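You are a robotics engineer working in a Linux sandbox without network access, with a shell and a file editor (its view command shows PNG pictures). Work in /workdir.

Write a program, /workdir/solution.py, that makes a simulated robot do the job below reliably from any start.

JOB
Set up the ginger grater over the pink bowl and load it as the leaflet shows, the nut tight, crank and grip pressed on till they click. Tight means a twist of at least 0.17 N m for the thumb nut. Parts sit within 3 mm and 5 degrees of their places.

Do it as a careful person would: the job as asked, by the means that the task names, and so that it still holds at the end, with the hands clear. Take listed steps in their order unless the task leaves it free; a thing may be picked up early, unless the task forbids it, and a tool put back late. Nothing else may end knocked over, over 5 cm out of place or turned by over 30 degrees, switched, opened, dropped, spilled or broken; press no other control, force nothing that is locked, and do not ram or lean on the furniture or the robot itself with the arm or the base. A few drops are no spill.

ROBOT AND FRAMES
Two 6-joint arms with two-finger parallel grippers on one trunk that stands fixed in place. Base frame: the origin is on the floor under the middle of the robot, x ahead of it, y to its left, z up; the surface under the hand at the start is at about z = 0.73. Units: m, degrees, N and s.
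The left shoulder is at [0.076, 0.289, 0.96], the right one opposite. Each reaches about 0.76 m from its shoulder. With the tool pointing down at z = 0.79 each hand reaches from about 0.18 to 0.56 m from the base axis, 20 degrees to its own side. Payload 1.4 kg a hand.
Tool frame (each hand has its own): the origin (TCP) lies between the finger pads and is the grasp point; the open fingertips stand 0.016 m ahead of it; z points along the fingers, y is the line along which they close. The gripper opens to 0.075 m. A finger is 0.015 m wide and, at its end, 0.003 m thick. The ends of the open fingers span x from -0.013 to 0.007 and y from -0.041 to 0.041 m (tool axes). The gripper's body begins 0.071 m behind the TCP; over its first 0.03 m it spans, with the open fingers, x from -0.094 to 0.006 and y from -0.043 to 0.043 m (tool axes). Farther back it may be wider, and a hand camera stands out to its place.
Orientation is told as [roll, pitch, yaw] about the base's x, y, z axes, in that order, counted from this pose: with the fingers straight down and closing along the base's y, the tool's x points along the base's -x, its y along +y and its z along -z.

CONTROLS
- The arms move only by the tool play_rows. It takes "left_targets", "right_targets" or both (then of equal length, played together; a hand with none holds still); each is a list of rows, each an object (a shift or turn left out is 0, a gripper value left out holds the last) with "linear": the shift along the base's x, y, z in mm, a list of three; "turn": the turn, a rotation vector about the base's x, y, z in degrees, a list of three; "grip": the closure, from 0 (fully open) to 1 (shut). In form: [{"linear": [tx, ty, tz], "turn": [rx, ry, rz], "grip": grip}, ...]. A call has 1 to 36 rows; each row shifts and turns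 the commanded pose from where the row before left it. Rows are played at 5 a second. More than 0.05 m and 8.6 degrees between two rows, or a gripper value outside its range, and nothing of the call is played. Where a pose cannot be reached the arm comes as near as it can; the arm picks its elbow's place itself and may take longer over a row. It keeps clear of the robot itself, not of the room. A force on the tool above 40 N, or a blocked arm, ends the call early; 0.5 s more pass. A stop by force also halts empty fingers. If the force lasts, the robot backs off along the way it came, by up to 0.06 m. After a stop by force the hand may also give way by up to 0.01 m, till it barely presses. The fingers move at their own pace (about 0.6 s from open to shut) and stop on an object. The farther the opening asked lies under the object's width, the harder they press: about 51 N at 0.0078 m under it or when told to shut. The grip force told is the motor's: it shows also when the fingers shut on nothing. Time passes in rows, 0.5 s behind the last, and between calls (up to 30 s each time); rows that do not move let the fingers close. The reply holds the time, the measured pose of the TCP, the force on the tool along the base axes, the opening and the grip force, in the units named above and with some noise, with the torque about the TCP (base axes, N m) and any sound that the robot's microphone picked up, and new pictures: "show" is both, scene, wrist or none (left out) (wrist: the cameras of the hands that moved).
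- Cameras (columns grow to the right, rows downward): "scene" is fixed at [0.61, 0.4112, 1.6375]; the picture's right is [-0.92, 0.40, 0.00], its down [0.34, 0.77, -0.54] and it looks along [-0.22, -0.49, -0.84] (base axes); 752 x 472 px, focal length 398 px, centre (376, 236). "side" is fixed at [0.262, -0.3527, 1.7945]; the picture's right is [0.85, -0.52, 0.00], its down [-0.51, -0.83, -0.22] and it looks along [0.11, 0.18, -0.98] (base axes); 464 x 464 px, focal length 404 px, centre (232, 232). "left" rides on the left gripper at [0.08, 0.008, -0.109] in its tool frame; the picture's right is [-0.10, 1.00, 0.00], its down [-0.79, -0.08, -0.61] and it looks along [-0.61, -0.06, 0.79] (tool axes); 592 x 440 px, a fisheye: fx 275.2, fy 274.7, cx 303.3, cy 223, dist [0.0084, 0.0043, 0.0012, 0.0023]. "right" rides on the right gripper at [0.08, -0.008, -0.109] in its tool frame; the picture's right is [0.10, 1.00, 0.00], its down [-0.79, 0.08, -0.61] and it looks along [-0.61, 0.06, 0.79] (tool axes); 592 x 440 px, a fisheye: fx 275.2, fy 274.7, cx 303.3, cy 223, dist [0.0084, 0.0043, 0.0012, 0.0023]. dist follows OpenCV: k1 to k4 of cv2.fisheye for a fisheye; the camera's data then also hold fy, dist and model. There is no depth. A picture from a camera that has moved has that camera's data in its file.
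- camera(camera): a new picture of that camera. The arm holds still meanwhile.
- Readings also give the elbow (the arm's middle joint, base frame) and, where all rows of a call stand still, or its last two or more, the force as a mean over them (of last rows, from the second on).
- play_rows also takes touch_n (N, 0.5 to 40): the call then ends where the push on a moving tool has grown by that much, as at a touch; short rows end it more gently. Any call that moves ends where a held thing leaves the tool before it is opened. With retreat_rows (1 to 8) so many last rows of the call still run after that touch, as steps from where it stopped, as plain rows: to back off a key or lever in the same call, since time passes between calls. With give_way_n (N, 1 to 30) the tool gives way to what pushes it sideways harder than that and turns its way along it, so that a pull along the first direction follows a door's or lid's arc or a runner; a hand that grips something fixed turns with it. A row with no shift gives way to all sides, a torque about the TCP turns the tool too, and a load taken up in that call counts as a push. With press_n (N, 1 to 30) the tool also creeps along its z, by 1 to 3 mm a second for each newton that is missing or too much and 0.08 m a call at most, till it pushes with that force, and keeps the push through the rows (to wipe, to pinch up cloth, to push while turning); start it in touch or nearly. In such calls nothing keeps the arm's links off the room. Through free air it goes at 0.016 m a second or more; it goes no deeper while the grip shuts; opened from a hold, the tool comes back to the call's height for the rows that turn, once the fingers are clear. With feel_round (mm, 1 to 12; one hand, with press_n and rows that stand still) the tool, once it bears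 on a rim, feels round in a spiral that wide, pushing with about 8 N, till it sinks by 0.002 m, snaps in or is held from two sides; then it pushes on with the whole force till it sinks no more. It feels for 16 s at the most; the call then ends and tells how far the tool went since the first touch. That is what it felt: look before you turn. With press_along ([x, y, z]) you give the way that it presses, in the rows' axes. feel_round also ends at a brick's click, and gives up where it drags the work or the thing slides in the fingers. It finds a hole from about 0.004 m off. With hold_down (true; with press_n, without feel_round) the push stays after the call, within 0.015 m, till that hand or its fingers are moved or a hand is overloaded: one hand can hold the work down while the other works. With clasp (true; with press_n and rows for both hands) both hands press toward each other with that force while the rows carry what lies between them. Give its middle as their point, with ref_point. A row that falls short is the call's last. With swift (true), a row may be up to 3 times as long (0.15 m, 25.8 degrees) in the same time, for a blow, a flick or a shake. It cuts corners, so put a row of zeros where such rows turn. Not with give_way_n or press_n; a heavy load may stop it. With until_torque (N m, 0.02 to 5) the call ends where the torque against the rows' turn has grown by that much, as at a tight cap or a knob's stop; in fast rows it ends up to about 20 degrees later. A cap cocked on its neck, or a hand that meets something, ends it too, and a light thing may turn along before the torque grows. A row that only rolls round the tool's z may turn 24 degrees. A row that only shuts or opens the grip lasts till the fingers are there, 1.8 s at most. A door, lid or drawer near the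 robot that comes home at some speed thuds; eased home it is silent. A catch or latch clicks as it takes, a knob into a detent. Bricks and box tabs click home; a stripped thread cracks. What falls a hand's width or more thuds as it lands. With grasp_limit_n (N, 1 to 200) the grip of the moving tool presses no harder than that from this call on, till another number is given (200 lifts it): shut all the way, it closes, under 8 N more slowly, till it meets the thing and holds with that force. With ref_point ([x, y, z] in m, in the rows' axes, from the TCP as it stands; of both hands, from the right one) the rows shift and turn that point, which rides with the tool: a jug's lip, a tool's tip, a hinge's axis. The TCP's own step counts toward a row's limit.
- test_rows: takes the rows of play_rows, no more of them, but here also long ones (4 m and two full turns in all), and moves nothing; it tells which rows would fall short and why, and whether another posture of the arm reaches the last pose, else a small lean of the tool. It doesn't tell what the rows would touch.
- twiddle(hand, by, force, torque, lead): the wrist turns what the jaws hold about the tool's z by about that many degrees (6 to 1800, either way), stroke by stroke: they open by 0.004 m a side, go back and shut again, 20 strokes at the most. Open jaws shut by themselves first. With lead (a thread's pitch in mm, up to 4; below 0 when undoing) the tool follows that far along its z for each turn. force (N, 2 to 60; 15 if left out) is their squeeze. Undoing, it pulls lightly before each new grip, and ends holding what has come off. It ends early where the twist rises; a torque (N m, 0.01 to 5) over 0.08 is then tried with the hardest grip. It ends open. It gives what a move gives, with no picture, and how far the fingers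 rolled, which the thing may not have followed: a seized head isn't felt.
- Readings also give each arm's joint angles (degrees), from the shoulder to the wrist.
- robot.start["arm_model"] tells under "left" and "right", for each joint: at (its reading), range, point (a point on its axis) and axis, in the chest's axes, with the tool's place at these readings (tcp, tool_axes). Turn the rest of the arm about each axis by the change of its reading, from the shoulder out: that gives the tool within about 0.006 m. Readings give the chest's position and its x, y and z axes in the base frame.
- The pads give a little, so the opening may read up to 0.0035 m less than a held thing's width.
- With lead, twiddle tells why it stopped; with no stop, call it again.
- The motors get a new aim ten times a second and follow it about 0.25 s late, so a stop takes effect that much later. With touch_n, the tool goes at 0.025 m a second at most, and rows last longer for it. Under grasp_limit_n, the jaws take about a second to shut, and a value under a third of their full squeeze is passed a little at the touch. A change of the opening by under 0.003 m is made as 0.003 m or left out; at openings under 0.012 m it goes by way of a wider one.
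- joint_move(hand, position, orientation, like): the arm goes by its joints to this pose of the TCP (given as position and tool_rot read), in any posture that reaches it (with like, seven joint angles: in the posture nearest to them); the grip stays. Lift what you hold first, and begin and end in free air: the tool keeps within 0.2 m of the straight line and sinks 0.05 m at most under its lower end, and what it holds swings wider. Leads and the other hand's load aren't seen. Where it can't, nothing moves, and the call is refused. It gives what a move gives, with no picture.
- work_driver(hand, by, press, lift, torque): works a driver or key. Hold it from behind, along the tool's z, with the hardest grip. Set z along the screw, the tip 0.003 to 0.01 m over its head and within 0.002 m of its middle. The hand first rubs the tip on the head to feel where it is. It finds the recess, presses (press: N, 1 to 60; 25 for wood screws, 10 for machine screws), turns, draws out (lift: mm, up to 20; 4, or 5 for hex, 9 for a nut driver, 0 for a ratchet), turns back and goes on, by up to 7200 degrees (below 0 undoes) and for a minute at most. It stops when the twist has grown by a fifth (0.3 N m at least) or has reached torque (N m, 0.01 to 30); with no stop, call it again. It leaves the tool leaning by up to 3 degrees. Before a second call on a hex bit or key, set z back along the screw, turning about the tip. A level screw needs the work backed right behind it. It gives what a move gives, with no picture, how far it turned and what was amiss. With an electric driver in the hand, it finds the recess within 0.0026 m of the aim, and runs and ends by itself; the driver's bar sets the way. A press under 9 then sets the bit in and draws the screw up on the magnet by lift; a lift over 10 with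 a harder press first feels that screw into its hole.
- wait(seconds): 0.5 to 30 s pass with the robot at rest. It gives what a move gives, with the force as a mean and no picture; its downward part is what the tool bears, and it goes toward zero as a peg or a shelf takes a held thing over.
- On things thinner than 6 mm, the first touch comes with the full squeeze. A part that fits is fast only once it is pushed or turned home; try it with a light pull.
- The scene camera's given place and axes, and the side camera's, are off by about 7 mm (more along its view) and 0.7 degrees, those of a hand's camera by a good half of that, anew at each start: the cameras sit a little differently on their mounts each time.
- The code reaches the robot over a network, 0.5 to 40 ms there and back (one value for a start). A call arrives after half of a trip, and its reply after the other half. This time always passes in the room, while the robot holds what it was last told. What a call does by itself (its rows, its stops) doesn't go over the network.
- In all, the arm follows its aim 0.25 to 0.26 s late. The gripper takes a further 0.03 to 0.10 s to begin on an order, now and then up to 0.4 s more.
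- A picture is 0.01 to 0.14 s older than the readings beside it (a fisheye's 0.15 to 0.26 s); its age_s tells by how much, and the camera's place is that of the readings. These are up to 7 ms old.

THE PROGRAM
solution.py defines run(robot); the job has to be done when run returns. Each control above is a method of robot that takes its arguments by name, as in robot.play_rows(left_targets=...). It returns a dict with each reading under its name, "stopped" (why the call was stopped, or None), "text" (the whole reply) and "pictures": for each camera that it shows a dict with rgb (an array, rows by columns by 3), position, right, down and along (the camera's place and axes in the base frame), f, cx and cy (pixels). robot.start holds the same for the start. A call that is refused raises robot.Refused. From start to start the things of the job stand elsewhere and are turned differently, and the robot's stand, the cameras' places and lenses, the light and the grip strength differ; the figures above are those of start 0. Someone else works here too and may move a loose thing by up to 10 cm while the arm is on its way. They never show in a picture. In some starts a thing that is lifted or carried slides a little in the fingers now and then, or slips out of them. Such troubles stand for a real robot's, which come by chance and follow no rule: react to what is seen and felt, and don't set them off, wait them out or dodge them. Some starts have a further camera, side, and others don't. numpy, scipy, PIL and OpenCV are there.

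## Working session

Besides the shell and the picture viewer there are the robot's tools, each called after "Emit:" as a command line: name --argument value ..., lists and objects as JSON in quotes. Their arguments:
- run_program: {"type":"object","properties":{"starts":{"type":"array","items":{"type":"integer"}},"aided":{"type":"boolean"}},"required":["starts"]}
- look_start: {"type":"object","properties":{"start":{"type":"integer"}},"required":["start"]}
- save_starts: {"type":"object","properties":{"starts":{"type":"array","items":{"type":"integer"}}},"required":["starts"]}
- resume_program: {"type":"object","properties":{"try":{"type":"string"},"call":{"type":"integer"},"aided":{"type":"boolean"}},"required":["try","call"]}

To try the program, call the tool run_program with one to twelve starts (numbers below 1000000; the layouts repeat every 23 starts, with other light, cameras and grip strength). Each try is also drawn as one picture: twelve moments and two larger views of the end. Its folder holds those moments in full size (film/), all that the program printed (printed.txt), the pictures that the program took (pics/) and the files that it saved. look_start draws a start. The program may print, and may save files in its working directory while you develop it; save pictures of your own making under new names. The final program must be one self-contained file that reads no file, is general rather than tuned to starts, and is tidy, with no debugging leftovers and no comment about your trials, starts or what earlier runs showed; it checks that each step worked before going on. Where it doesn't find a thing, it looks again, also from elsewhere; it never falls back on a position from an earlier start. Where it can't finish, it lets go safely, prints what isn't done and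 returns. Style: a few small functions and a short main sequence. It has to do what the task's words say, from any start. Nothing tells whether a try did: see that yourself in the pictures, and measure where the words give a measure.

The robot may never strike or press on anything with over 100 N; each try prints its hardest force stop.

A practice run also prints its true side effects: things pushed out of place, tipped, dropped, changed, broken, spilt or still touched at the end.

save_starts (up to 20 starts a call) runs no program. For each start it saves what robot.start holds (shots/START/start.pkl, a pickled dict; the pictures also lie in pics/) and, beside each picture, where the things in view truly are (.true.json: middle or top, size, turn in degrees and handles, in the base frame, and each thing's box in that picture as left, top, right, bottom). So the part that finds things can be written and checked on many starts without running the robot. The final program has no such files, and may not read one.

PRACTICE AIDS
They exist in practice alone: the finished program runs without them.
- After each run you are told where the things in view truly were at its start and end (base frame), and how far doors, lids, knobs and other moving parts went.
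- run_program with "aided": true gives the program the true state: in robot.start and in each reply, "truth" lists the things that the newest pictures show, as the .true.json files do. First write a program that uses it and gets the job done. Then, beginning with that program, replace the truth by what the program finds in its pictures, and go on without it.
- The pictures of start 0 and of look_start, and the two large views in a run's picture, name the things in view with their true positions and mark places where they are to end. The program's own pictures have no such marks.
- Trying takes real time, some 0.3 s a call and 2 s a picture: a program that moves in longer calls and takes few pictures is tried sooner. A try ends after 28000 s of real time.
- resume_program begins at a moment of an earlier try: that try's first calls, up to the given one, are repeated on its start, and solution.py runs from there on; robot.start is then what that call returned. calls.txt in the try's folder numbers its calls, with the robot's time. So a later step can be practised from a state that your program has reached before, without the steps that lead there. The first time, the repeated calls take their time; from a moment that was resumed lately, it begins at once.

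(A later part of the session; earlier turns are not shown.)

View /workdir/runs/071_start163/film.png

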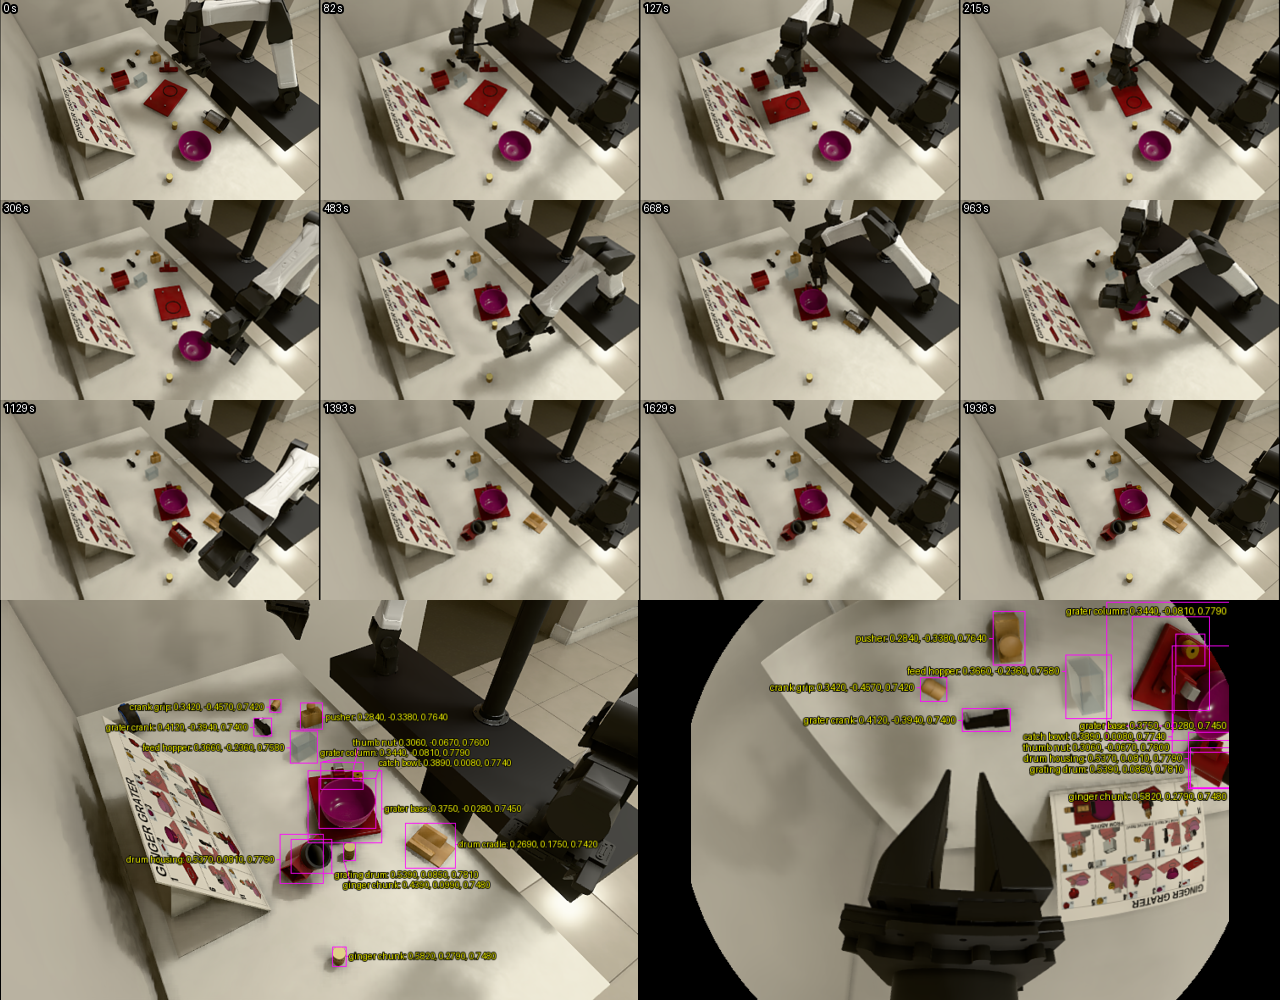

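View /workdir/runs/071_start168/film.png

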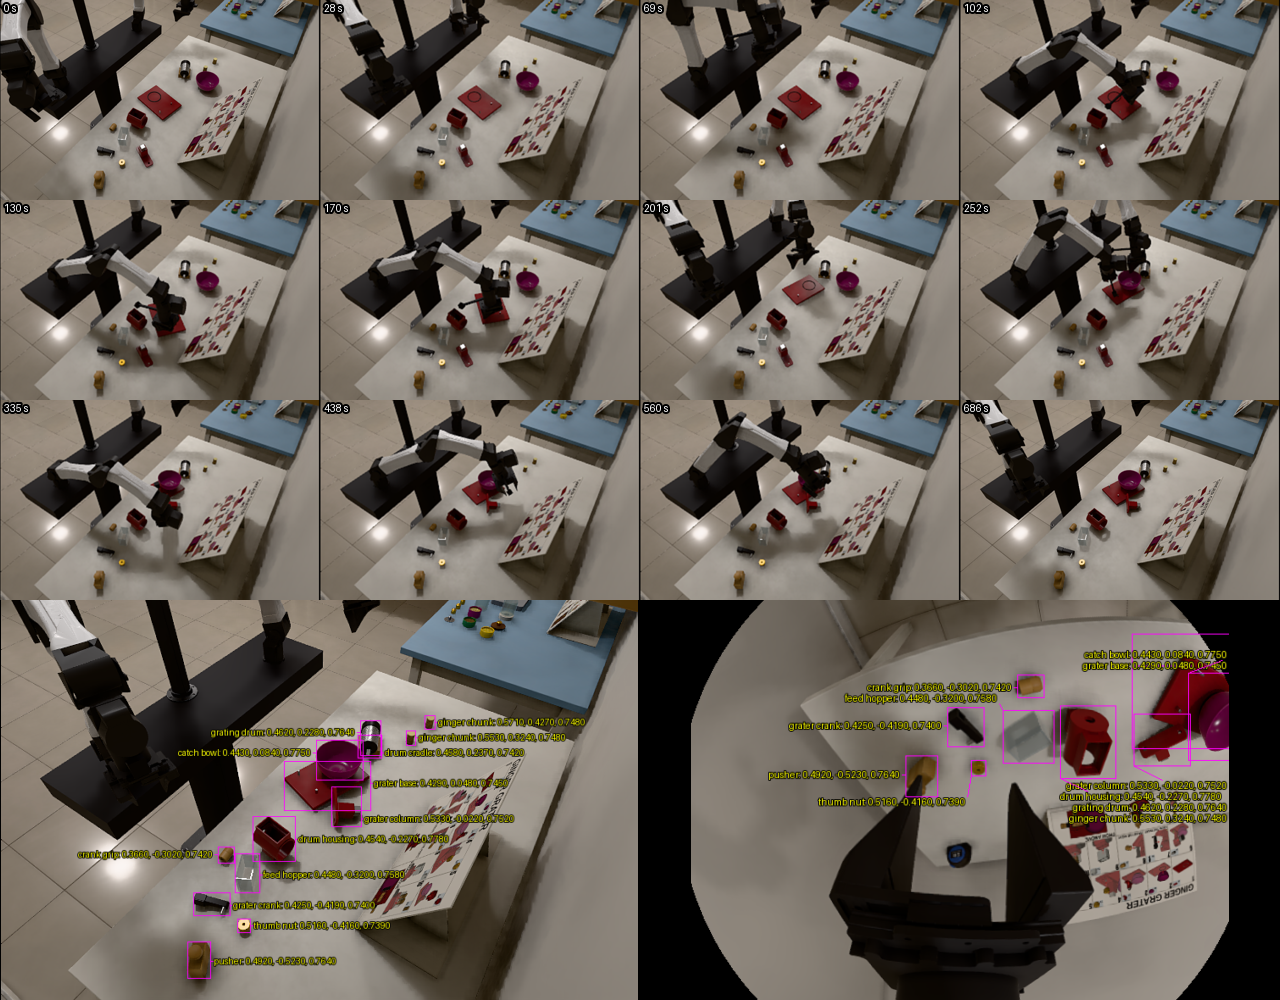

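View /workdir/runs/071_start169/film.png

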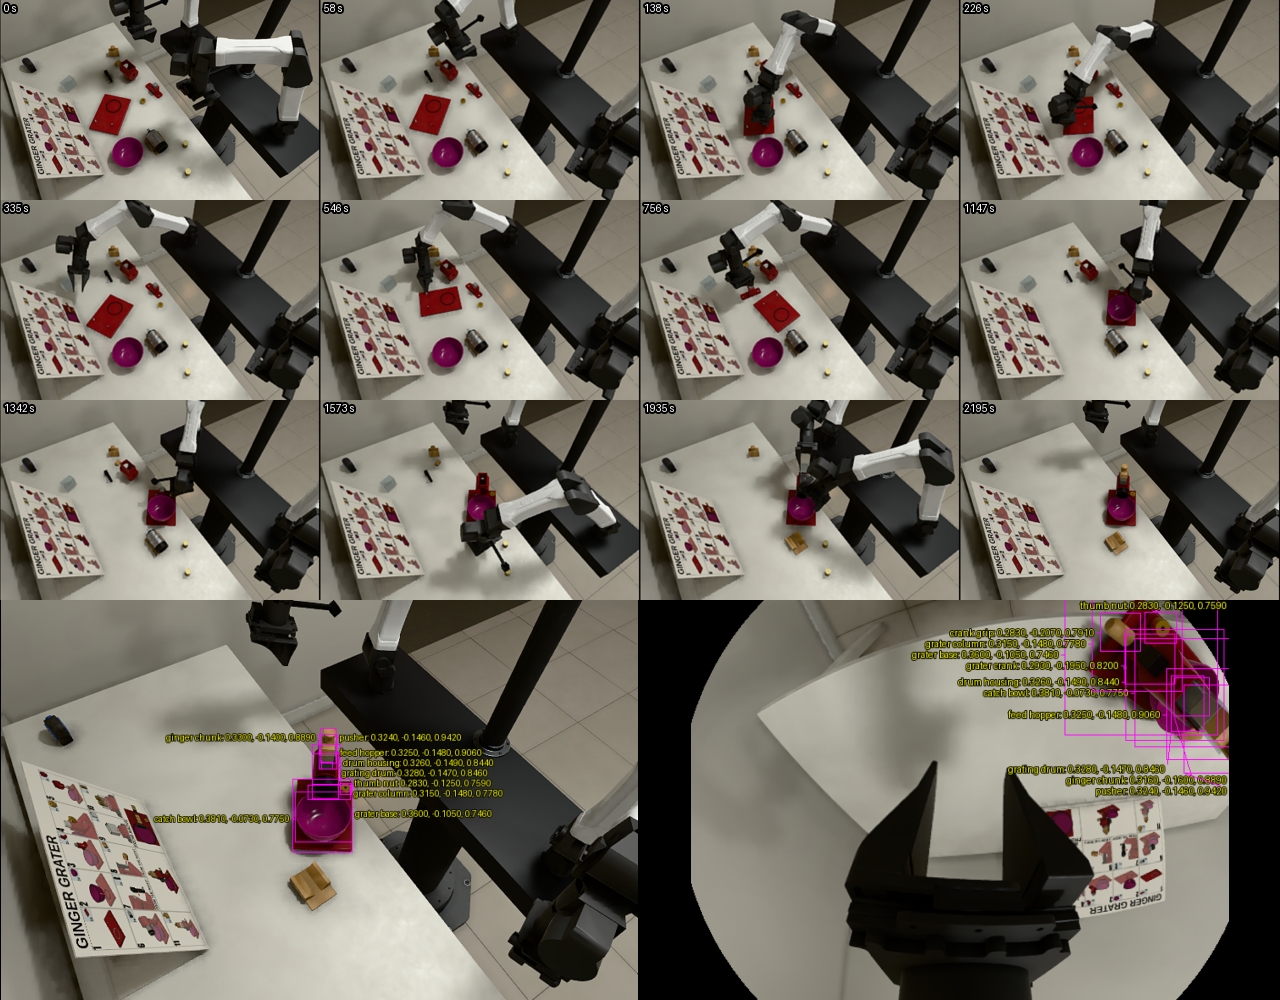

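```bash
cd /workdir; cat src/67_grasps*; cat src/30_parts*
```

```text
# ---------------------------------------------------------------- choosing grasps

LIFT = (0, 0, 35)


def opening(width, spare=24):
    return np.minimum(width + spare, 75)


@functools.cache
def sound_grasps(kind, aside=0):
    """Which of a kind's grasps keep the rest of the hand off the part, even if it is so far aside."""
    gaps = [gap_to([(kind.shape, EYE)], *hand_balls(kind.grasps @ shift(x, 0, -back), widths)) for x in both(aside)
            for back, widths in ((0, kind.widths + 6), (0, opening(kind.widths)), (15, opening(kind.widths)))]
    return np.min(gaps, 0) > 1


def elbow_room(arm, thing, joints, widths):
    """How much room the arm has round it while it handles a thing, for each set of joint angles."""
    centres, radii = arm_balls(arm, joints, widths)
    gaps = [gap_to(obstacles(arm.world, thing), centres, radii), 4 * ((centres[..., 2] - 1.2 * radii).min(1) - TABLE),
            15 + fence_gap(arm.world, centres, radii) / 4]
    return np.min(gaps + [gap_to_arm(arm.other, [arm.other.read], centres, radii)] if arm.other.busy else gaps, 0)


def blind(arm, thing, tools):
    """Whether other things hide the thing from the hand's camera just before each grasp."""
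    sight = at(tools, np.linspace(arm.camera.place[:3, 3] - (0, 0, 50), (8, 0, -12), 12))
    return gap_to(obstacles(arm.world, thing), sight, np.full(12, 4)) < 0


def grasp_costs(arm, thing, poses, away, spare=24, push=(0, 0, 0), kind=None):
    """How awkward it is to hold the thing, by pose, fold and grasp, and to move it away so far."""
    kind = kind or thing.kind
    if len(poses) > 4:
        return np.vstack([grasp_costs(arm, thing, poses[i:i + 4], away, spare, push, kind) for i in range(0, len(poses), 4)])
    tools = (np.array(poses)[:, None] @ kind.folds)[:, :, None] @ kind.grasps
    costs = np.full(tools.shape[:3], np.inf)
    index = np.argwhere(sound_grasps(kind) & (tools[..., 2, 2] < 0.1))
    tools = tools[tuple(index.T)]
    joints = arm.joints_for(np.array([tools, tools @ shift(z=-45), shift(*away) @ tools]))
    strain = arm.strain(joints[0], push) if norm(push) else 0 * joints[0]
    room = np.minimum(slack(joints).min(0), slack(joints[0] + strain))
    keep = room > 2
    if keep.any():
        widths = np.tile(opening(kind.widths[index[keep, 2]], spare), 3)
        gap = elbow_room(arm, thing, joints[:, keep].reshape(-1, 6), widths).reshape(3, -1).min(0)
        tilt = np.degrees(np.arccos(np.clip(-tools[keep, 2, 2], -1, 1)))
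        effort = norm(strain[keep]) / 15 if norm(push) else tilt / 45
        risk = 4 * arm.dread(joints[1, keep]) + (6 * blind(arm, thing, tools[keep]) if away is LIFT else 0)
        costs[tuple(index[keep].T)] = np.where(gap > 2.5, 10 / room[keep] + 12 / np.maximum(gap, 1) + effort ** 2 + risk, np.inf)
    return costs + (kind.widths < 10) + ~sound_grasps(kind, 3)


def best_grasp(arm, thing, kind, push=(0, 0, 0), angle=0):
    """The tool's place, and the width, to push a fitted thing with, or to turn it clockwise."""
    before, after = grasp_costs(arm, thing, [thing.pose, thing.pose @ turn("z", -angle)], (0, 0, 0), 20, push, kind)
    costs = before + np.minimum(after, 10)
    if np.isinf(costs.min()):
        raise Setback(f"the {arm.side} hand cannot get at the {thing.name}")
    fold, grasp = np.unravel_index(costs.argmin(), costs.shape)
    return kind.folds[fold] @ kind.grasps[grasp], kind.widths[grasp]


def lifting_cost(thing, *without):
    """How awkward it is at best to pick a thing up, or would be without some others."""
    known = {other: other.known for other in without}
    for other in without:
        other.known = 0.0
    cost = min(grasp_costs(arm, thing, [thing.pose], LIFT).min() for arm in thing.world.arms if not arm.busy)
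    for other in without:
        other.known = known[other]
    return cost


def hindrance(thing):
    """The neighbour, if any, that has to make way before a thing can be picked up."""
    world, cost = thing.world, lifting_cost(thing)
    neighbours = [t for t in world.loose if t not in (thing, world.base, world.drum) and norm(t.middle - thing.middle) < 200]
    if cost > 7:
        costs = {t: lifting_cost(thing, t) + 7 for t in neighbours if lifting_cost(t) < 7}
        return min((t for t in costs if costs[t] < cost), key=costs.get, default=None)


def on_top(world, points):
    """How far each set of points lies within the part of the table that the things stood on at first."""
    planes = ConvexHull(world.table).equations
    return -(points[..., :2] @ planes[:, :2].T + planes[:, 2]).max((-2, -1))


def landings(thing, count):
    """Stances to put a thing down in. One that has fallen over may be let go aslant, so that it drops onto another side."""
    kind, chance = thing.kind, thing.world.chance
    if not thing.fallen:
        return kind.rests[0]
    ways = chance.integers(len(kind.falls), size=count) * chance.integers(2, size=count)
    slants = chance.integers(2, size=count) * np.where(ways, 22, 10)
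    poses = turn("x", slants) @ turn("z", chance.uniform(0, 360, count)) @ kind.falls[ways]
    return shift(z=-at(poses, kind.shape.corners)[..., 2].min(1)) @ poses


def free_spots(thing, *kept):
    """Random poses on the table in which a thing is well clear of all others, and of the room that is kept free."""
    world, kind = thing.world, thing.kind
    spots = world.chance.uniform(world.table.min(0), world.table.max(0), (3000, 2))
    spots = spots[np.hypot(spots[:, 0] - 60, abs(spots[:, 1]) - 300) < 580]
    poses = on_table(*spots.T, world.chance.uniform(0, 360, len(spots))) @ landings(thing, len(spots))
    skins = at(poses, kind.skin)
    gaps = gap_to(obstacles(world, thing) + [(BASE.shape, pose) for pose in (*world.kept, *kept)], skins, np.zeros(len(kind.skin)))
    gaps = np.minimum(gaps, on_top(world, skins) + 18)
    return poses[gaps > np.clip(np.sort(gaps)[-80], 10, 30)][:500]


def at_rest(thing, pose):
    return on_table(*pose[:2, 3]) @ stance_near(thing.kind.falls, pose)[1]


def spot_costs(arms, thing, spots):
    """How awkward it is to lift a thing, by arm, spot and grasp."""
    return np.hstack([[grasp_costs(arm, thing, some, LIFT).min(1) for arm in arms] for some in np.array_split(spots, 1 + len(spots) // 5)])


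def next_hop(thing, goal):
    """The arm, grasp and width to pick a thing up with, and where to put it down for another grasp if that pays.
    The goal tells what each grasp costs each arm in the end."""
    arms = [arm for arm in thing.world.arms if not arm.busy]
    here = np.array([grasp_costs(arm, thing, [thing.pose], LIFT)[0] for arm in arms])
    here *= thing.world.chance.uniform(1, 1.15, here.shape)
    ahead = final = np.array([goal(arm) for arm in arms])
    if (here + final[:, None]).min() > 8:
        spots = free_spots(thing)[:3000 // len(thing.kind.folds)]
        down = spot_costs(arms, thing, spots)
        up = spot_costs(arms, thing, [at_rest(thing, spot) for spot in spots]) if thing.fallen else down
        for _ in range(3):
            via = down + (up + ahead[:, None]).min((0, 2))[:, None] + 2
            ahead = np.minimum(final, via.min(1, initial=np.inf))
    costs = here + ahead[:, None]
    if np.isinf(costs.min()):
        raise Setback(f"no grasp suits the {thing.name}")
    index, fold, grasp = np.unravel_index(costs.argmin(), costs.shape)
    stop = spots[via[index, :, grasp].argmin()] if ahead[index, grasp] < final[index, grasp] else None
    return arms[index], thing.kind.folds[fold] @ thing.kind.grasps[grasp], thing.kind.widths[grasp], stop


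# ---------------------------------------------------------------- the parts

def both(half, middle=0.0):
    return middle - half, middle + half


def square(half, z, x=0.0, y=0.0):
    return both(half, x), both(half, y), z


def base_shape():
    posts = [lathe([(15.65, 2.9), (31, 2.9)], shift(60, -52.1)), lathe([(15.65, 4), (26.7, 4), (28.2, 2.5)], shift(60, 30), (1,))]
    corners = [[[94.2 * x, 64.1 * y, 9.8, -y * math.sin(a), x * math.cos(a), 0, 5.8, 0, side, 4]]
               for x, y, side in itertools.product((1, -1), repeat=3) for a in np.radians([15, 30, 45, 60, 75])]
    return Shape([box(both(100), both(69.9), (4, 15.65), 5.8), *posts], [], [ring(shift(-39, 0, 16.4), 34.8, 2.3), *corners], RED, (0, 19))


def bowl_shape():
    wall = [(0, 28), (10, 42), (22, 52), (38, 59), (60, 62)]
    shape = Shape([lathe(wall)], [lathe([(max(h, 3), r - 3) for h, r in wall] + [(99, 59)])], tint=PINK)
    flank = ring(shift(z=48), 25, 50) * (0.4, 0.4, 1, 1, 1, 1, 1, 1, 1, 2)
    shape.lines = np.vstack([ring(shift(z=60), 63.5), flank[flank[:, 8] == 1]])
    shape.half[:2] = 63.5
    return shape


def finger_shape():
    tip, middle, root = ((-5.6, 7.7), (-0.7, 1.75), 12.5), ((-26.7, 8.1), (0.2, 6.3), -14.5), ((-48.6, 8.5), (1.1, 16.7), -40)
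    shape = Shape([wedge(middle, tip), wedge(root, middle), wedge(((-66, 9), (1.5, 23), -60), root)], tint=DARK)
    shape.lines = shape.lines[shape.lines[:, 2] > -39.9]
    return shape


def pinch(point, yaw=0.0, bite=8.0, lean=0.0, tilts=range(-180, 180, 10)):
    """Tool poses that close on a point along one line, with the fingertips so far past the point."""
    return [shift(*point) @ turn("z", yaw) @ turn("x", lean) @ turn("z", flip) @ turn("y", 180 + tilt) @ shift(z=bite - 16)
            for flip in (0, 180) for tilt in tilts]


def half_turn(axis, *point):
    return shift(*point) @ turn(axis, 180) @ inv(shift(*point))


def stances(shape, folds):
    """The ways in which a shape may come to lie when it falls over."""
    points = shape.middle + shape.half * np.random.default_rng(0).uniform(-1, 1, (4000, 3))
    centre, planes = points[shape.gap(points) < 0].mean(0), ConvexHull(shape.corners).equations
    for down in [(0, 0, -1), (1, 0, 0), (0, 1, 0), (-1, 0, 0), (0, -1, 0), (0, 0, 1)][:{1: 6, 2: 3}.get(folds, 2)]:
        for _ in range(9):
            *down, offset = planes[np.argmin(planes[:, :3] @ down / (planes[:, :3] @ centre + planes[:, 3]))]
        roll = math.degrees(math.atan2(down[1], down[0])) * (folds < 4)
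        yield shift(z=-offset) @ turn("y", math.degrees(math.acos(-round(down[2], 6)))) @ turn("z", -roll)


def stance_near(rests, pose):
    """Which of the rests a pose is nearest to, and that rest turned as the pose is."""
    way = np.argmax(rests[:, 2, :3] @ pose[2, :3])
    return way, turn("z", yaw_of(pose @ inv(rests[way]))) @ rests[way]


class Kind:
    """What is known of a part beforehand. It looks the same so many folds round its z, and goes into place down its z.
    Its twin is the half turn after which it looks nearly the same."""

    def __init__(self, shape, pinches=(), folds=1, rests=(EYE,), squeeze=200, twin=None, weight=0.3):
        self.shape, self.rests, self.squeeze, self.twin, self.weight = shape, np.array(rests), squeeze, twin, weight
        self.folds = turn("z", np.arange(folds) * 360 / folds)
        self.falls = np.array([*rests, *(s for s in stances(shape, folds) if abs(s[2, 2] - rests[0][2, 2]) > 0.3)])
        self.grasps = np.array([grasp for _, grasps in pinches for grasp in grasps])
        self.widths = np.array([width for width, grasps in pinches for _ in grasps])
        points = np.vstack([shape.corners, shape.lines[:, :3]])
        self.skin = points[np.unique((points / 14).round(), axis=0, return_index=True)[1]]


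ROUND = 24
FINGER = finger_shape()
PALM = Shape([box((-94, 6), both(43), (-85, -62)), lathe([(-200, 30), (-85, 30)], shift(-44))])
BASE = Kind(base_shape(), twin=half_turn("z"))
BOWL = Kind(bowl_shape(), [(4, pinch((59.5, 0, 52), 90, lean=8))], ROUND, squeeze=25, weight=1.2)
COLUMN = Kind(Shape([slab(both(18), both(53), (0, 6), 8), box(both(16), both(15, 11), (3.4, 52), 2.6),
                     box(*square(10.1, (52, 67.9), y=11)), wedge(square(10.1, 67.9, y=11), square(8, 70, y=11))],
                    [lathe([(0, 4.6), (6, 4.6)], shift(y=41)), lathe([(0, 3.6), (6, 3.6)], shift(y=-41))],
                    tint=RED, tinted=(-1, 52.5)),
              [(30, pinch((0, 11, 40))), (32, pinch((0, 11, 40), 90))], twin=half_turn("z", 0, 11), weight=2)
NUT = Kind(Shape([lathe([(0, 8), (6.4, 8)]), lathe([(6.4, 12.1), (19, 12.1)])], [lathe([(0, 2.9), (19, 2.9)])], tint=TAN, matt=False),
           [(24.2, pinch((0, 0, 13), bite=7)), (24.2, pinch((0, 0, 13), bite=4, tilts=[*range(30, 90, 5), *range(275, 335, 5)])),
            (24.2, pinch((0, 0, 9.5), bite=3, tilts=range(90, 271, 5)))], ROUND)
NUT.falls = np.array([*NUT.falls, half_turn("x", 0, 0, 9.5)])
BARREL = shift(z=52.3) @ turn("y", 90)
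HOUSING = Kind(Shape([lathe([(-39.3, 30), (39.3, 30)], BARREL), box((-37, 34.06), both(20.9), (67.3, 97)),
                      box((-14.5, 25.6), both(17.5), (0, 21))],
                     [lathe([(-39.3, 25.76), (34, 25.76)], BARREL), lathe([(34, 8.5), (39.3, 8.5)], BARREL),
                      box((-33.9, 31), both(17.8), (83.6, 97)), box(both(28.8, -1.5), both(14.6), (52.3, 83.6)),
                      wedge(square(12, 0, 5.5), square(10.4, 2, 5.5)), box(*square(10.4, (2, 18), 5.5))], tint=RED),
               [(41.8, pinch((0, 0, 88))), (60, pinch((0, 0, 52.3))), (40.1, pinch((5.5, 0, 10), 90, bite=0)),
                *((3.1, pinch((x, 0, 93), 90, bite=4)) for x in (32.5, -35.5))],
               twin=half_turn("z"), weight=1.6)
DRUM = Kind(Shape([lathe([(36.5, 28.5), (58.5, 28.5)]), lathe([(-33.4, 25.3), (36.5, 25.3)]),
                   lathe([(-44.6, 7.5), (-33.4, 7.5)]), box(*square(5.05, (-58.5, -44.6)))],
                  [lathe([(-31, 22.9), (58.5, 22.9)], creases=(1,))], [ring(shift(z=-31), 25.3)], DARK, (36, 59)),
            [(57, pinch((0, 0, 49), yaw)) for yaw in range(0, 90, 15)]
            + [(50.6, pinch((0, 0, -26), yaw, 1.5, tilts=[*range(115, 150, 5), *range(215, 250, 5)])) for yaw in (-5, 0, 5)],
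            4, [shift(z=28.5) @ turn("y", -90), shift(z=26.8) @ turn("y", -87.4)], weight=1.3)
DRUM.shape.patches.append(circle(shift(z=-33), 25.3, 24))
CRANK = Kind(Shape([box(*square(12, (0, 18))), box((12, 56), both(8), (0, 14)),
                    lathe([(0, 8), (14, 8)], shift(56)), lathe([(14, 4), (29.7, 4)], shift(56))],
                   [wedge(square(6.8, 0), square(5.3, 1.5)), box(*square(5.3, (1.5, 13)))], tint=DARK, tinted=(-1, 18.5)),
             [*((14, pinch((x, 0, 7), bite=4, lean=90)) for x in (32, 37, 42)), (18, pinch((0, 0, 9), bite=4, lean=90)),
              *((8, pinch((56, 0, 24), yaw, bite=3)) for yaw in range(0, 180, 10))],
             rests=[shift(z=13) @ turn("y", 5.2) @ turn("x", side) for side in (90, -90)], twin=half_turn("x", 0, 0, 7))
GRIP = Kind(Shape([lathe([(0, 11.9), (16.4, 11.9)], creases=(0,)), lathe([(16.4, 11.9), (26.8, 12.7), (33, 9.1)], creases=(1, 2))],
                  [lathe([(0, 5.8), (1.5, 4.2)]), lathe([(1.5, 4.2), (15, 4.2)], creases=())], tint=TAN),
            [(25, pinch((0, 0, 13), bite=7, tilts=range(-180, 180, 5)))], ROUND, [shift(z=11.9) @ turn("y", 88.5)], twin=half_turn("x", 0, 0, 16.5))
HOPPER = Kind(Shape([box(both(32), both(17.55), (0, 56))], [box(both(28.9), both(14.45), (0, 56))], tint=GLASS, matt=False),
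              [(35.1, pinch((0, 0, 44))), (64, pinch((0, 0, 44), 90))], 2, squeeze=20)
GINGER = Kind(Shape([lathe([(0, 11.4), (36, 11.4)])], tint=TAN),
              [(22.8, pinch((0, 0, 33), bite=4, tilts=range(-60, 61, 5)) @ shift(-2.5)), (22.8, pinch((0, 0, 27), bite=5))], ROUND, squeeze=6)
PUSHER = Kind(Shape([box(both(28), both(13.6), (2, 45)), wedge((both(26), both(11.6), 0), (both(28), both(13.6), 2)),
                     wedge((both(28), both(13.6), 45), (both(26), both(11.6), 47)),
                     lathe([(47, 8), (56.5, 12.9), (66.8, 12.9), (69, 10)], creases=(1, 2))], tint=TAN),
              [(27.2, pinch((0, 0, 39), bite=7)), (56, pinch((0, 0, 39), 90, bite=7))], 2, weight=0.7)
POSTS = np.array([(60, 30, 25), (60, -52.1, 25)])
POST_HOLDS = [Kind(BASE.shape, [(width, pinch(post, yaw, 5, tilts=range(-40, 41, 10))) for yaw in range(0, 180, 15)])
              for post, width in zip(POSTS, (8, 5.8))]
HUB_PRESS = Kind(CRANK.shape, [(0, pinch((0, 0, 28), yaw, 0, lean, (-15, 0, 15))) for yaw in range(0, 180, 15) for lean in (-30, -15, 0, 15, 30)])
GRIP_CLAMP = Kind(Shape([lathe([(0, 12.5), (26, 12.5)])]), [(47, pinch((0, 0, z), bite=6, lean=90)) for z in (5, 8)])
GINGER_ENDS = Kind(GINGER.shape, [(35, pinch((0, 0, 18), bite=-5, lean=90))])
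TOWER = Shape([box((-103, 100), both(70), (0, 76)), box((-10, 150), both(35), (0, 210))])
CRADLED = shift(9, 0, 34) @ turn("y", -90)
CRADLE = Kind(Shape([box(both(45), both(34), (0, 24))], tint=TAN), folds=2)
```

```bash
cd /workdir; cat dev/hooks.py; ls runs/071_start168/pics | tail -30 | tr '\n' ' '
```

```text
# ================= dev hooks
import pickle as _pk, time as _tm, base64 as _b64, zlib as _zl, traceback as _tb
np.set_printoptions(precision=1,suppress=True,linewidth=200)
class _D: hauling=0; was=set(); last=-99; moves=[]; n=0; k=0; depth=0; rec=[]; truth={}; f=None; world=None; snaps={}; t0=_tm.process_time()
def _s(a):
    if isinstance(a,Thing): return a.name
    if isinstance(a,Arm): return a.side
    if isinstance(a,(float,np.floating)): return f'{a:.2f}'
    if isinstance(a,np.ndarray): return str(to_step(a) if a.shape==(4,4) else a if a.size<9 and a.dtype!=complex else '..').replace('  ',' ').replace('  ',' ')
    if isinstance(a,(list,tuple)): return '('+' '.join(map(_s,a))+')' if len(a)<7 else '..'
    return str(a) if isinstance(a,(str,int,bool,np.bool_,np.integer,type(None),Exception)) else '_'
def log(*a):
    _D.f.write(f'{_D.n:4d} '+' '*_D.depth+' '.join(map(_s,a))+'\n'); _D.f.flush()
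class _Spy:
    def __init__(s,r): s.r=r; s.start=r.start; s.Refused=r.Refused; s.keep(r.start)
    def keep(s,r):
        for t in r.get('truth') or []:
            old=[np.subtract(t['centre'],u['centre'])*1000 for u in _D.truth.get(t['name'],[])]
            held=[_NAMES[a.held.name] for a in _D.world.arms if a.held] if _D.world else []
            held+=['grater base']*_D.hauling
            if old and 'ginger' not in t['name'] and t['name'] not in held and t['name'] not in _D.was and norm(min(old,key=norm))>2.3: log('MOVED',t['name'],min(old,key=norm))
            (_D.was.add if t['name'] in held else _D.was.discard)(t['name'])
        for t in r.get('truth') or []: _D.truth[t['name']]=[u for u in r['truth'] if u['name']==t['name']]
        _D.now=r.get('truth') or []
    def __getattr__(s,k):
        def f(**kw):
            _D.n+=1; r=getattr(s.r,k)(**kw); s.keep(r); _D.k+=k=='camera'
            x=[l for l in r['text'].split('\n') if l and not l.startswith(('stops so','left_','right_','chest','t:','left joints','right joints'))]
            if k not in('camera','test_rows') and (x or r['stopped']) and (_D.n>_D.last+12 or 'reach' not in r['text']): _D.last=_D.n; log('!!',k,str(r['stopped']),' | '.join(x).replace('hand out of reach, approached as far as the arm can','').replace('(1 is at the shoulder)',''))
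            return r
        return f
_o={}
def _trace(name,result=False):
    g=globals().get(name)
    if g is None: return
    _o[name]=g
    def f(*a,**k):
        log('>',name,*a); _D.depth+=1
        try:
            r=g(*a,**k)
            if result: log('=',r)
            return r
        except Setback as e:
            if not hasattr(e,'told'): e.told=1; log('SETBACK',e)
            raise
        finally: _D.depth-=1
    globals()[name]=f
_NAMES=dict(base='grater base',bowl='catch bowl',column='grater column',housing='drum housing',drum='grating drum',hopper='feed hopper',ginger='ginger chunk',second_ginger='ginger chunk',pusher='pusher',nut='thumb nut',crank='grater crank',grip='crank grip',cradle='drum cradle',leaflet='leaflet')
def _shape_name(s,w): return 'FINGER' if s is FINGER else 'PALM' if s is PALM else next(t.name for t in w.things if t.shape is s)
_vi=View.__init__
def _vinit(s,*a): _vi(s,*a); s.k=_D.k
View.__init__=_vinit
_drive=drive
def drive(aims,*a,**k):
    b={x:(x.aim,x.read) for x in aims}; _drive(aims,*a,**k)
    for x in aims: _D.moves.append((_D.n,x.side,*b[x],x.aim,x.read,x.world.reply['t']))
_observe=observe
def observe(view,thing,*a,**k):
    w=thing.world; g=inv(view.camera.pose)@thing.pose; sl=thing.slopes_from(view.camera); S=sl@w.doubt@sl.T
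    bl=[(_shape_name(s,w),p) for s,p in blockers_for(view.camera.pose,[thing],w.arms)]
    r=_observe(view,thing,*a,**k); d=to_step(inv(g)@r.pose); cam=getattr(view.camera.parent,'side','scene')
    if not a: _D.rec.append(dict(n=_D.n,k=view.k,cam=cam,name=thing.name,guess=g,pose=r.pose,score=r.score,support=r.support,doubt=S,blockers=bl))
    e=[thing.middle-np.array(t['centre'])*1000 for t in _D.now if t['name']==_NAMES.get(thing.name)]
    log('grp' if a else 'see',cam[0],thing,r.score,int(r.support),'d',d,'sd',np.sqrt(abs(np.diag(S)))[:3].max(),*(['err',min(e,key=norm)] if e else []))
    return r
def true_pose(thing,t):
    mid=shift(*np.array(t['centre'])*1000); n=thing.name; R=thing.rests[0].copy(); z=R[2,3]; R[:3,3]=0
    P=mid@turn('z',t['yaw']+dict(drum=180,grip=180).get(n,0))@R@shift(*-thing.shape.middle); P[2,3]=TABLE+z
    return P
def from_truth(w):
    for th in w.things:
        ts=_D.truth.get(_NAMES[th.name]); i=int(th.name=='second_ginger')
        if ts and len(ts)>i and not th.known: th.put(w,true_pose(th,ts[i]),spread(2,2,.3,.5,.5,3)); th.known=2.; th.lead=1.
def snap(w,tag):
    ix={id(f):i for i,f in enumerate(w.frames)}
    st=[{k:(ix.get(id(v),-1) if k=='parent' else v) for k,v in f.__dict__.items() if k=='parent' or isinstance(v,(np.ndarray,np.floating,float,bool,int,np.bool_))} for f in w.frames]
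    _D.snaps[tag]=(_D.n,_pk.dumps((st,w.doubt,{k:v for k,v in w.__dict__.items() if isinstance(v,np.ndarray) and k!='doubt'}))); log('SNAP',tag,'cpu',_tm.process_time()-_D.t0,'t',w.reply['t'])
def restore(w,blob):
    st,w.doubt,more=_pk.loads(_zl.decompress(_b64.b64decode(blob))); w.__dict__.update(more)
    for f,d in zip(w.frames,st):
        f.__dict__.update(d); f.parent=w if d['parent']<0 else w.frames[d['parent']]
    for a in w.arms: a.lens=photograph(a)
def harness(body):
    def run(robot):
        _D.f=open('log.txt','w'); _D.n=_RESUME[0] if _RESUME else 0
        try: body(_Spy(robot))
        except Exception as e: log('CRASH',e if isinstance(e,Setback) else _tb.format_exc()); print('CRASH',repr(e)[:200])
        finally: log('END cpu',_tm.process_time()-_D.t0); _pk.dump((_D.rec,_D.snaps,_D.moves,_D.k),open('rec.pkl','wb'))
    return run
for _n in 'take_hold pick let_go fetch enter insert travel set_jaws confirm frame_mouth inspect find scan set_down press_crank drag clear_away put_aside start_nut tighten back_drum lose rake wobble drop_in take_off'.split(): _trace(_n)
for _n in 'twist crank_angle'.split(): _trace(_n,True)
_haul0=haul
def haul(arm,moves,way):
    _D.hauling=1; p=arm.pose
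    try: _haul0(arm,moves,way)
    finally: _D.hauling=0; log('hauled',(arm.pose-p)[:3,3],'of',moves[-1],'align',abs(arm.pose[:3,1]@way),'w',arm.width,'F',wrench(arm)[:3])
_slide=slide
def slide(arm,way,length,push,*a,**k):
    r=_slide(arm,way,length,push,*a,**k); log('slid',r,'of',length,'F',wrench(arm)[:3]@way); return r
_miss=Seat.miss.fget
def _lmiss(s):
    m=_miss(s)
    if getattr(_D,'mn',0)!=_D.n: log('miss',m)
    _D.mn=_D.n; return m
Seat.miss=property(_lmiss)
def wrench(a):
    T=links(a.side,a.read)[-1]; J=np.kron(np.eye(2),T[:3,:3])@joint_slopes(a.side,a.read); J[:3]=np.degrees(J[:3])
    return np.linalg.solve(J.T,STIFFNESS*(a.aim-a.read))/np.repeat([1,100],3)
_ease=ease
def ease(arm,aim,pace):
    try: _ease(arm,aim,pace)
    finally:
        if norm(arm.push)>4: log('LAG',arm.push)
271_right.json 271_right.png 273_right.json 273_right.png 277_left.json 277_left.png 280_right.json 280_right.png 282_right.json 282_right.png 284_right.json 284_right.png 287_right.json 287_right.png 289_right.json 289_right.png 291_right.json 291_right.png 294_left.json 294_left.png 296_left.json 296_left.png 298_left.json 298_left.png 301_left.json 301_left.png 303_left.json 303_left.png 305_left.json 305_left.png 
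```

```bash
cd /workdir; ls runs/071_start168/pics/*.png | sed 's/.*\///' | tr '\n' ' '; python3 - <<'E'
import cv2,numpy as np,glob
fs=sorted(glob.glob('/workdir/runs/071_start168/pics/*.png'))
sel=[f for f in fs if 150<=int(f.split('/')[-1].split('_')[0])]
sel=sel[::max(1,len(sel)//12)][:12]
ims=[]
for f in sel:
    im=cv2.resize(cv2.imread(f),None,fx=.7,fy=.7); cv2.putText(im,f.split('/')[-1],(5,15),0,.5,(0,255,255)); ims.append(im)
while len(ims)<12: ims.append(ims[0]*0)
cv2.imwrite('/workdir/v/a.png',np.vstack([np.hstack(ims[i:i+4]) for i in (0,4,8)]))
E
```

```text
000_left.png 000_right.png 000_scene.png 000_side.png 002_left.png 004_right.png 007_left.png 010_left.png 013_left.png 016_left.png 020_right.png 023_right.png 026_right.png 029_right.png 032_right.png 036_right.png 038_right.png 041_right.png 065_right.png 069_right.png 071_right.png 073_right.png 092_right.png 096_right.png 098_right.png 100_right.png 127_left.png 129_left.png 133_left.png 135_left.png 137_left.png 146_left.png 149_left.png 152_right.png 153_right.png 156_left.png 157_right.png 160_left.png 161_right.png 173_left.png 174_right.png 178_right.png 183_right.png 185_right.png 187_right.png 192_right.png 201_right.png 204_right.png 206_right.png 209_right.png 211_right.png 213_right.png 216_right.png 218_right.png 222_right.png 225_right.png 227_right.png 230_right.png 233_right.png 235_right.png 238_right.png 240_right.png 242_right.png 246_right.png 248_right.png 252_left.png 254_left.png 256_left.png 258_left.png 262_right.png 265_left.png 269_right.png 271_right.png 273_right.png 277_left.png 280_right.png 282_right.png 284_right.png 287_right.png 289_right.png 291_right.png 294_left.png 296_left.png 298_left.png 301_left.png 303_left.png 305_left.png 
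```

View /workdir/v/a.png

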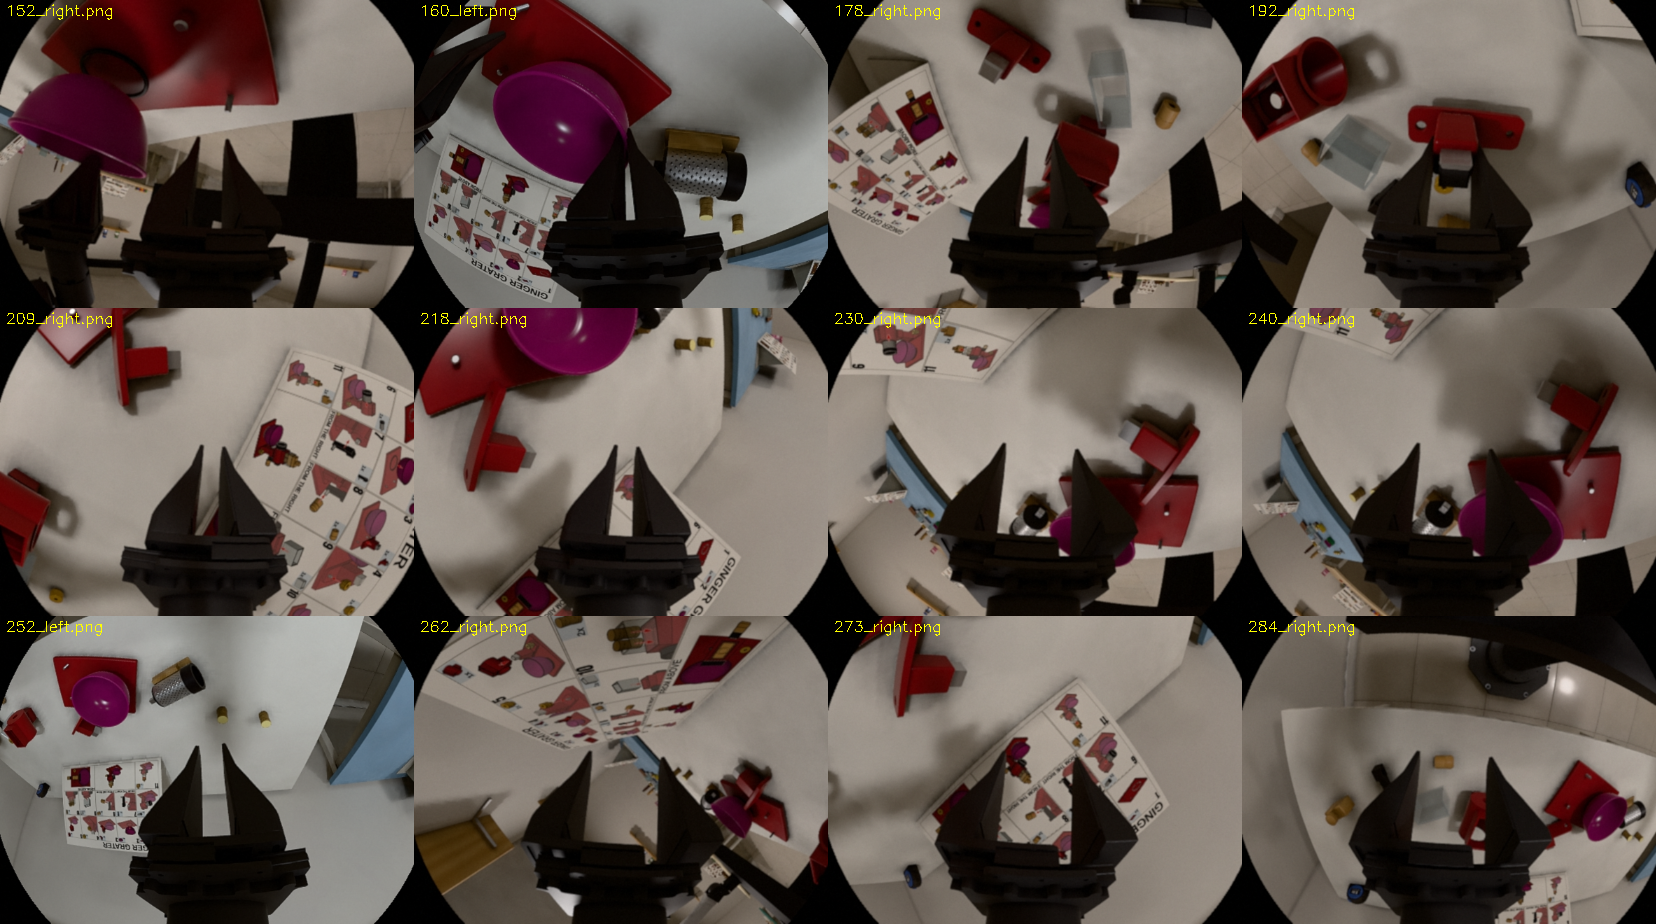

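```bash
cd /workdir/dev; python3 - <<'E'
from sub import *
redef('60','slide','''def slide(arm, way, length, push, stride=4):
    """Moves the tool along a line, pushing harder where it sticks. Tells how far it got."""
    start, trim, gone, force = arm.pose, arm.aim - arm.read, 0.0, 0.0
    with contextlib.suppress(Blocked):
        while force <= push and gone < length:
            goal = arm.joints_for(shift(*way * min(gone + stride, length + 1.5)) @ start)
            drive({arm: goal + trim + arm.strain(goal, force * way)}, 0.15)
            before, gone = gone, (arm.pose - start)[:3, 3] @ way
            force = force + 1.5 if gone - before < 1.2 else max(force - 1.5, 0) if gone - before > 1.5 * stride else force
    return gone
''')
redef('75','insert','''def push_home(arm, seat):
    for push in (seat.push, 2):
        slide(arm, -seat.up, seat.miss[2] + 4, push)
        if seat.miss[2] < max(2.5, seat.depth / 8):
            return
        rest(arm.other)
        wobble(arm, seat)
    if seat.miss[2] > max(3, seat.depth / 5):
        arm.shun()
        raise Setback(f"the {seat.thing.name} sticks")


def guide_in(arm, seat, until, finish):
    """After a setback the thing is drawn straight out again, or it would take its host along."""
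    carry_to(arm, seat)
    try:
        enter(arm, seat, until)
        finish(arm, seat)
    except Setback:
        if arm.held:
            slide(arm, seat.up, seat.clear - seat.miss[2], 15)
        raise


def insert(arm, seat):
    guide_in(arm, seat, max(seat.depth - 7, 0), push_home)
    let_go(arm, seat.host)
    confirm(seat)
''')
sub('79','''    carry_to(arm, seat)
    enter(arm, seat, 55)
    lower(arm, seat)
''','''    guide_in(arm, seat, 55, lower)
''')
E
sed 's/_STOP=None/_STOP="drum"/' m.py > m5.py; python3 build.py m5; grep -n "def guide_in" -B16 -A20 ../solution.py | head -60
```

```text
1686-    goals = arm.joints_for(seat.over(seat.miss[2], sides @ turn("x", [2] * 12 + [0]) @ inv(sides)))
1687-    play({arm: arm.aim + goals - goals[-1]})
1688-
1689-
1690-def push_home(arm, seat):
1691-    for push in (seat.push, 2):
1692-        slide(arm, -seat.up, seat.miss[2] + 4, push)
1693-        if seat.miss[2] < max(2.5, seat.depth / 8):
1694-            return
1695-        rest(arm.other)
1696-        wobble(arm, seat)
1697-    if seat.miss[2] > max(3, seat.depth / 5):
1698-        arm.shun()
1699-        raise Setback(f"the {seat.thing.name} sticks")
1700-
1701-
1702:def guide_in(arm, seat, until, finish):
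1703-    """After a setback the thing is drawn straight out again, or it would take its host along."""
1704-    carry_to(arm, seat)
1705-    try:
1706-        enter(arm, seat, until)
1707-        finish(arm, seat)
1708-    except Setback:
1709-        if arm.held:
1710-            slide(arm, seat.up, seat.clear - seat.miss[2], 15)
1711-        raise
1712-
1713-
1714-def insert(arm, seat):
1715-    guide_in(arm, seat, max(seat.depth - 7, 0), push_home)
1716-    let_go(arm, seat.host)
1717-    confirm(seat)
1718-
1719-
1720-def fit_part(seat):
1721-    insert(fetch(seat.thing, seat.costs), seat)
1722-
```

Emit:
run_program --starts '[163,168]'

```text
start 163: the program ran to its end; ended at 941 s after 678 calls; force stops 0; side effects: none; picture: runs/072_start163/film.png
truly, at the start (base frame, m): grater base middle [0.379, -0.07, 0.745], turned 27.0 degrees; catch bowl middle [0.437, 0.233, 0.76], turned -100.0 degrees; grater column middle [0.257, -0.237, 0.765], turned -119.0 degrees; drum housing middle [0.543, -0.248, 0.778], turned -6.0 degrees; grating drum middle [0.272, 0.166, 0.764], turned 106.0 degrees; feed hopper middle [0.442, -0.223, 0.758], turned -167.0 degrees; ginger chunk middle [0.439, 0.099, 0.748], turned 0.0 degrees; ginger chunk middle [0.582, 0.279, 0.748], turned 178.0 degrees; pusher middle [0.284, -0.338, 0.764], turned -4.0 degrees; thumb nut middle [0.583, -0.423, 0.739], turned -5.0 degrees; grater crank middle [0.412, -0.394, 0.74], turned -87.0 degrees; crank grip middle [0.342, -0.457, 0.742], turned 38.0 degrees; drum cradle middle [0.269, 0.175, 0.742], turned -74.0 degrees
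truly, at the end (base frame, m): grater base middle [0.353, -0.036, 0.745], turned -112.0 degrees; catch bowl middle [0.368, -0.001, 0.774], turned -132.0 degrees; grater column middle [0.32, -0.087, 0.779], turned -112.0 degrees; drum housing middle [0.332, -0.087, 0.844], turned -112.0 degrees; grating drum middle [0.335, -0.08, 0.847], turned -111.0 degrees; feed hopper middle [0.442, -0.223, 0.758], turned -167.0 degrees; ginger chunk middle [0.439, 0.099, 0.748], turned 0.0 degrees; ginger chunk middle [0.582, 0.279, 0.748], turned 178.0 degrees; pusher middle [0.284, -0.338, 0.764], turned -4.0 degrees; thumb nut middle [0.282, -0.072, 0.76], turned -43.0 degrees; grater crank middle [0.412, -0.394, 0.74], turned -87.0 degrees; crank grip middle [0.342, -0.457, 0.742], turned 38.0 degrees; drum cradle middle [0.269, 0.175, 0.742], turned -74.0 degrees
Not done: drum, crank, grip, letting the crank hang, hopper, first ginger, second ginger, pusher

start 168: the program ran to its end; ended at 1139 s after 801 calls; force stops 0; side effects: none; picture: runs/072_start168/film.png
truly, at the start (base frame, m): grater base middle [0.459, -0.043, 0.745], turned -14.0 degrees; catch bowl middle [0.614, 0.207, 0.76], turned 103.0 degrees; grater column middle [0.574, -0.334, 0.765], turned 63.0 degrees; drum housing middle [0.453, -0.223, 0.778], turned -177.0 degrees; grating drum middle [0.462, 0.228, 0.764], turned 114.0 degrees; feed hopper middle [0.448, -0.32, 0.758], turned -63.0 degrees; ginger chunk middle [0.571, 0.427, 0.748], turned -55.0 degrees; ginger chunk middle [0.553, 0.324, 0.748], turned -95.0 degrees; pusher middle [0.492, -0.523, 0.764], turned -57.0 degrees; thumb nut middle [0.516, -0.416, 0.739], turned -106.0 degrees; grater crank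 middle [0.425, -0.419, 0.74], turned 21.0 degrees; crank grip middle [0.366, -0.302, 0.742], turned -84.0 degrees; drum cradle middle [0.458, 0.237, 0.742], turned -66.0 degrees
truly, at the end (base frame, m): grater base middle [0.419, 0.025, 0.745], turned -105.0 degrees; catch bowl middle [0.429, 0.062, 0.774], turned 30.0 degrees; grater column middle [0.392, -0.03, 0.779], turned -104.0 degrees; drum housing middle [0.404, -0.028, 0.844], turned -105.0 degrees; grating drum middle [0.405, -0.025, 0.847], turned -103.0 degrees; feed hopper middle [0.448, -0.32, 0.758], turned -63.0 degrees; ginger chunk middle [0.571, 0.427, 0.748], turned -55.0 degrees; ginger chunk middle [0.553, 0.324, 0.748], turned -95.0 degrees; pusher middle [0.492, -0.523, 0.764], turned -57.0 degrees; thumb nut middle [0.353, -0.02, 0.76], turned -114.0 degrees; grater crank middle [0.425, -0.419, 0.74], turned 21.0 degrees; crank grip middle [0.366, -0.302, 0.742], turned -84.0 degrees; drum cradle middle [0.457, 0.234, 0.742], turned -66.0 degrees
drum: the drum slipped out of the fingers
Not done: drum, crank, grip, letting the crank hang, hopper, first ginger, second ginger, pusher
```

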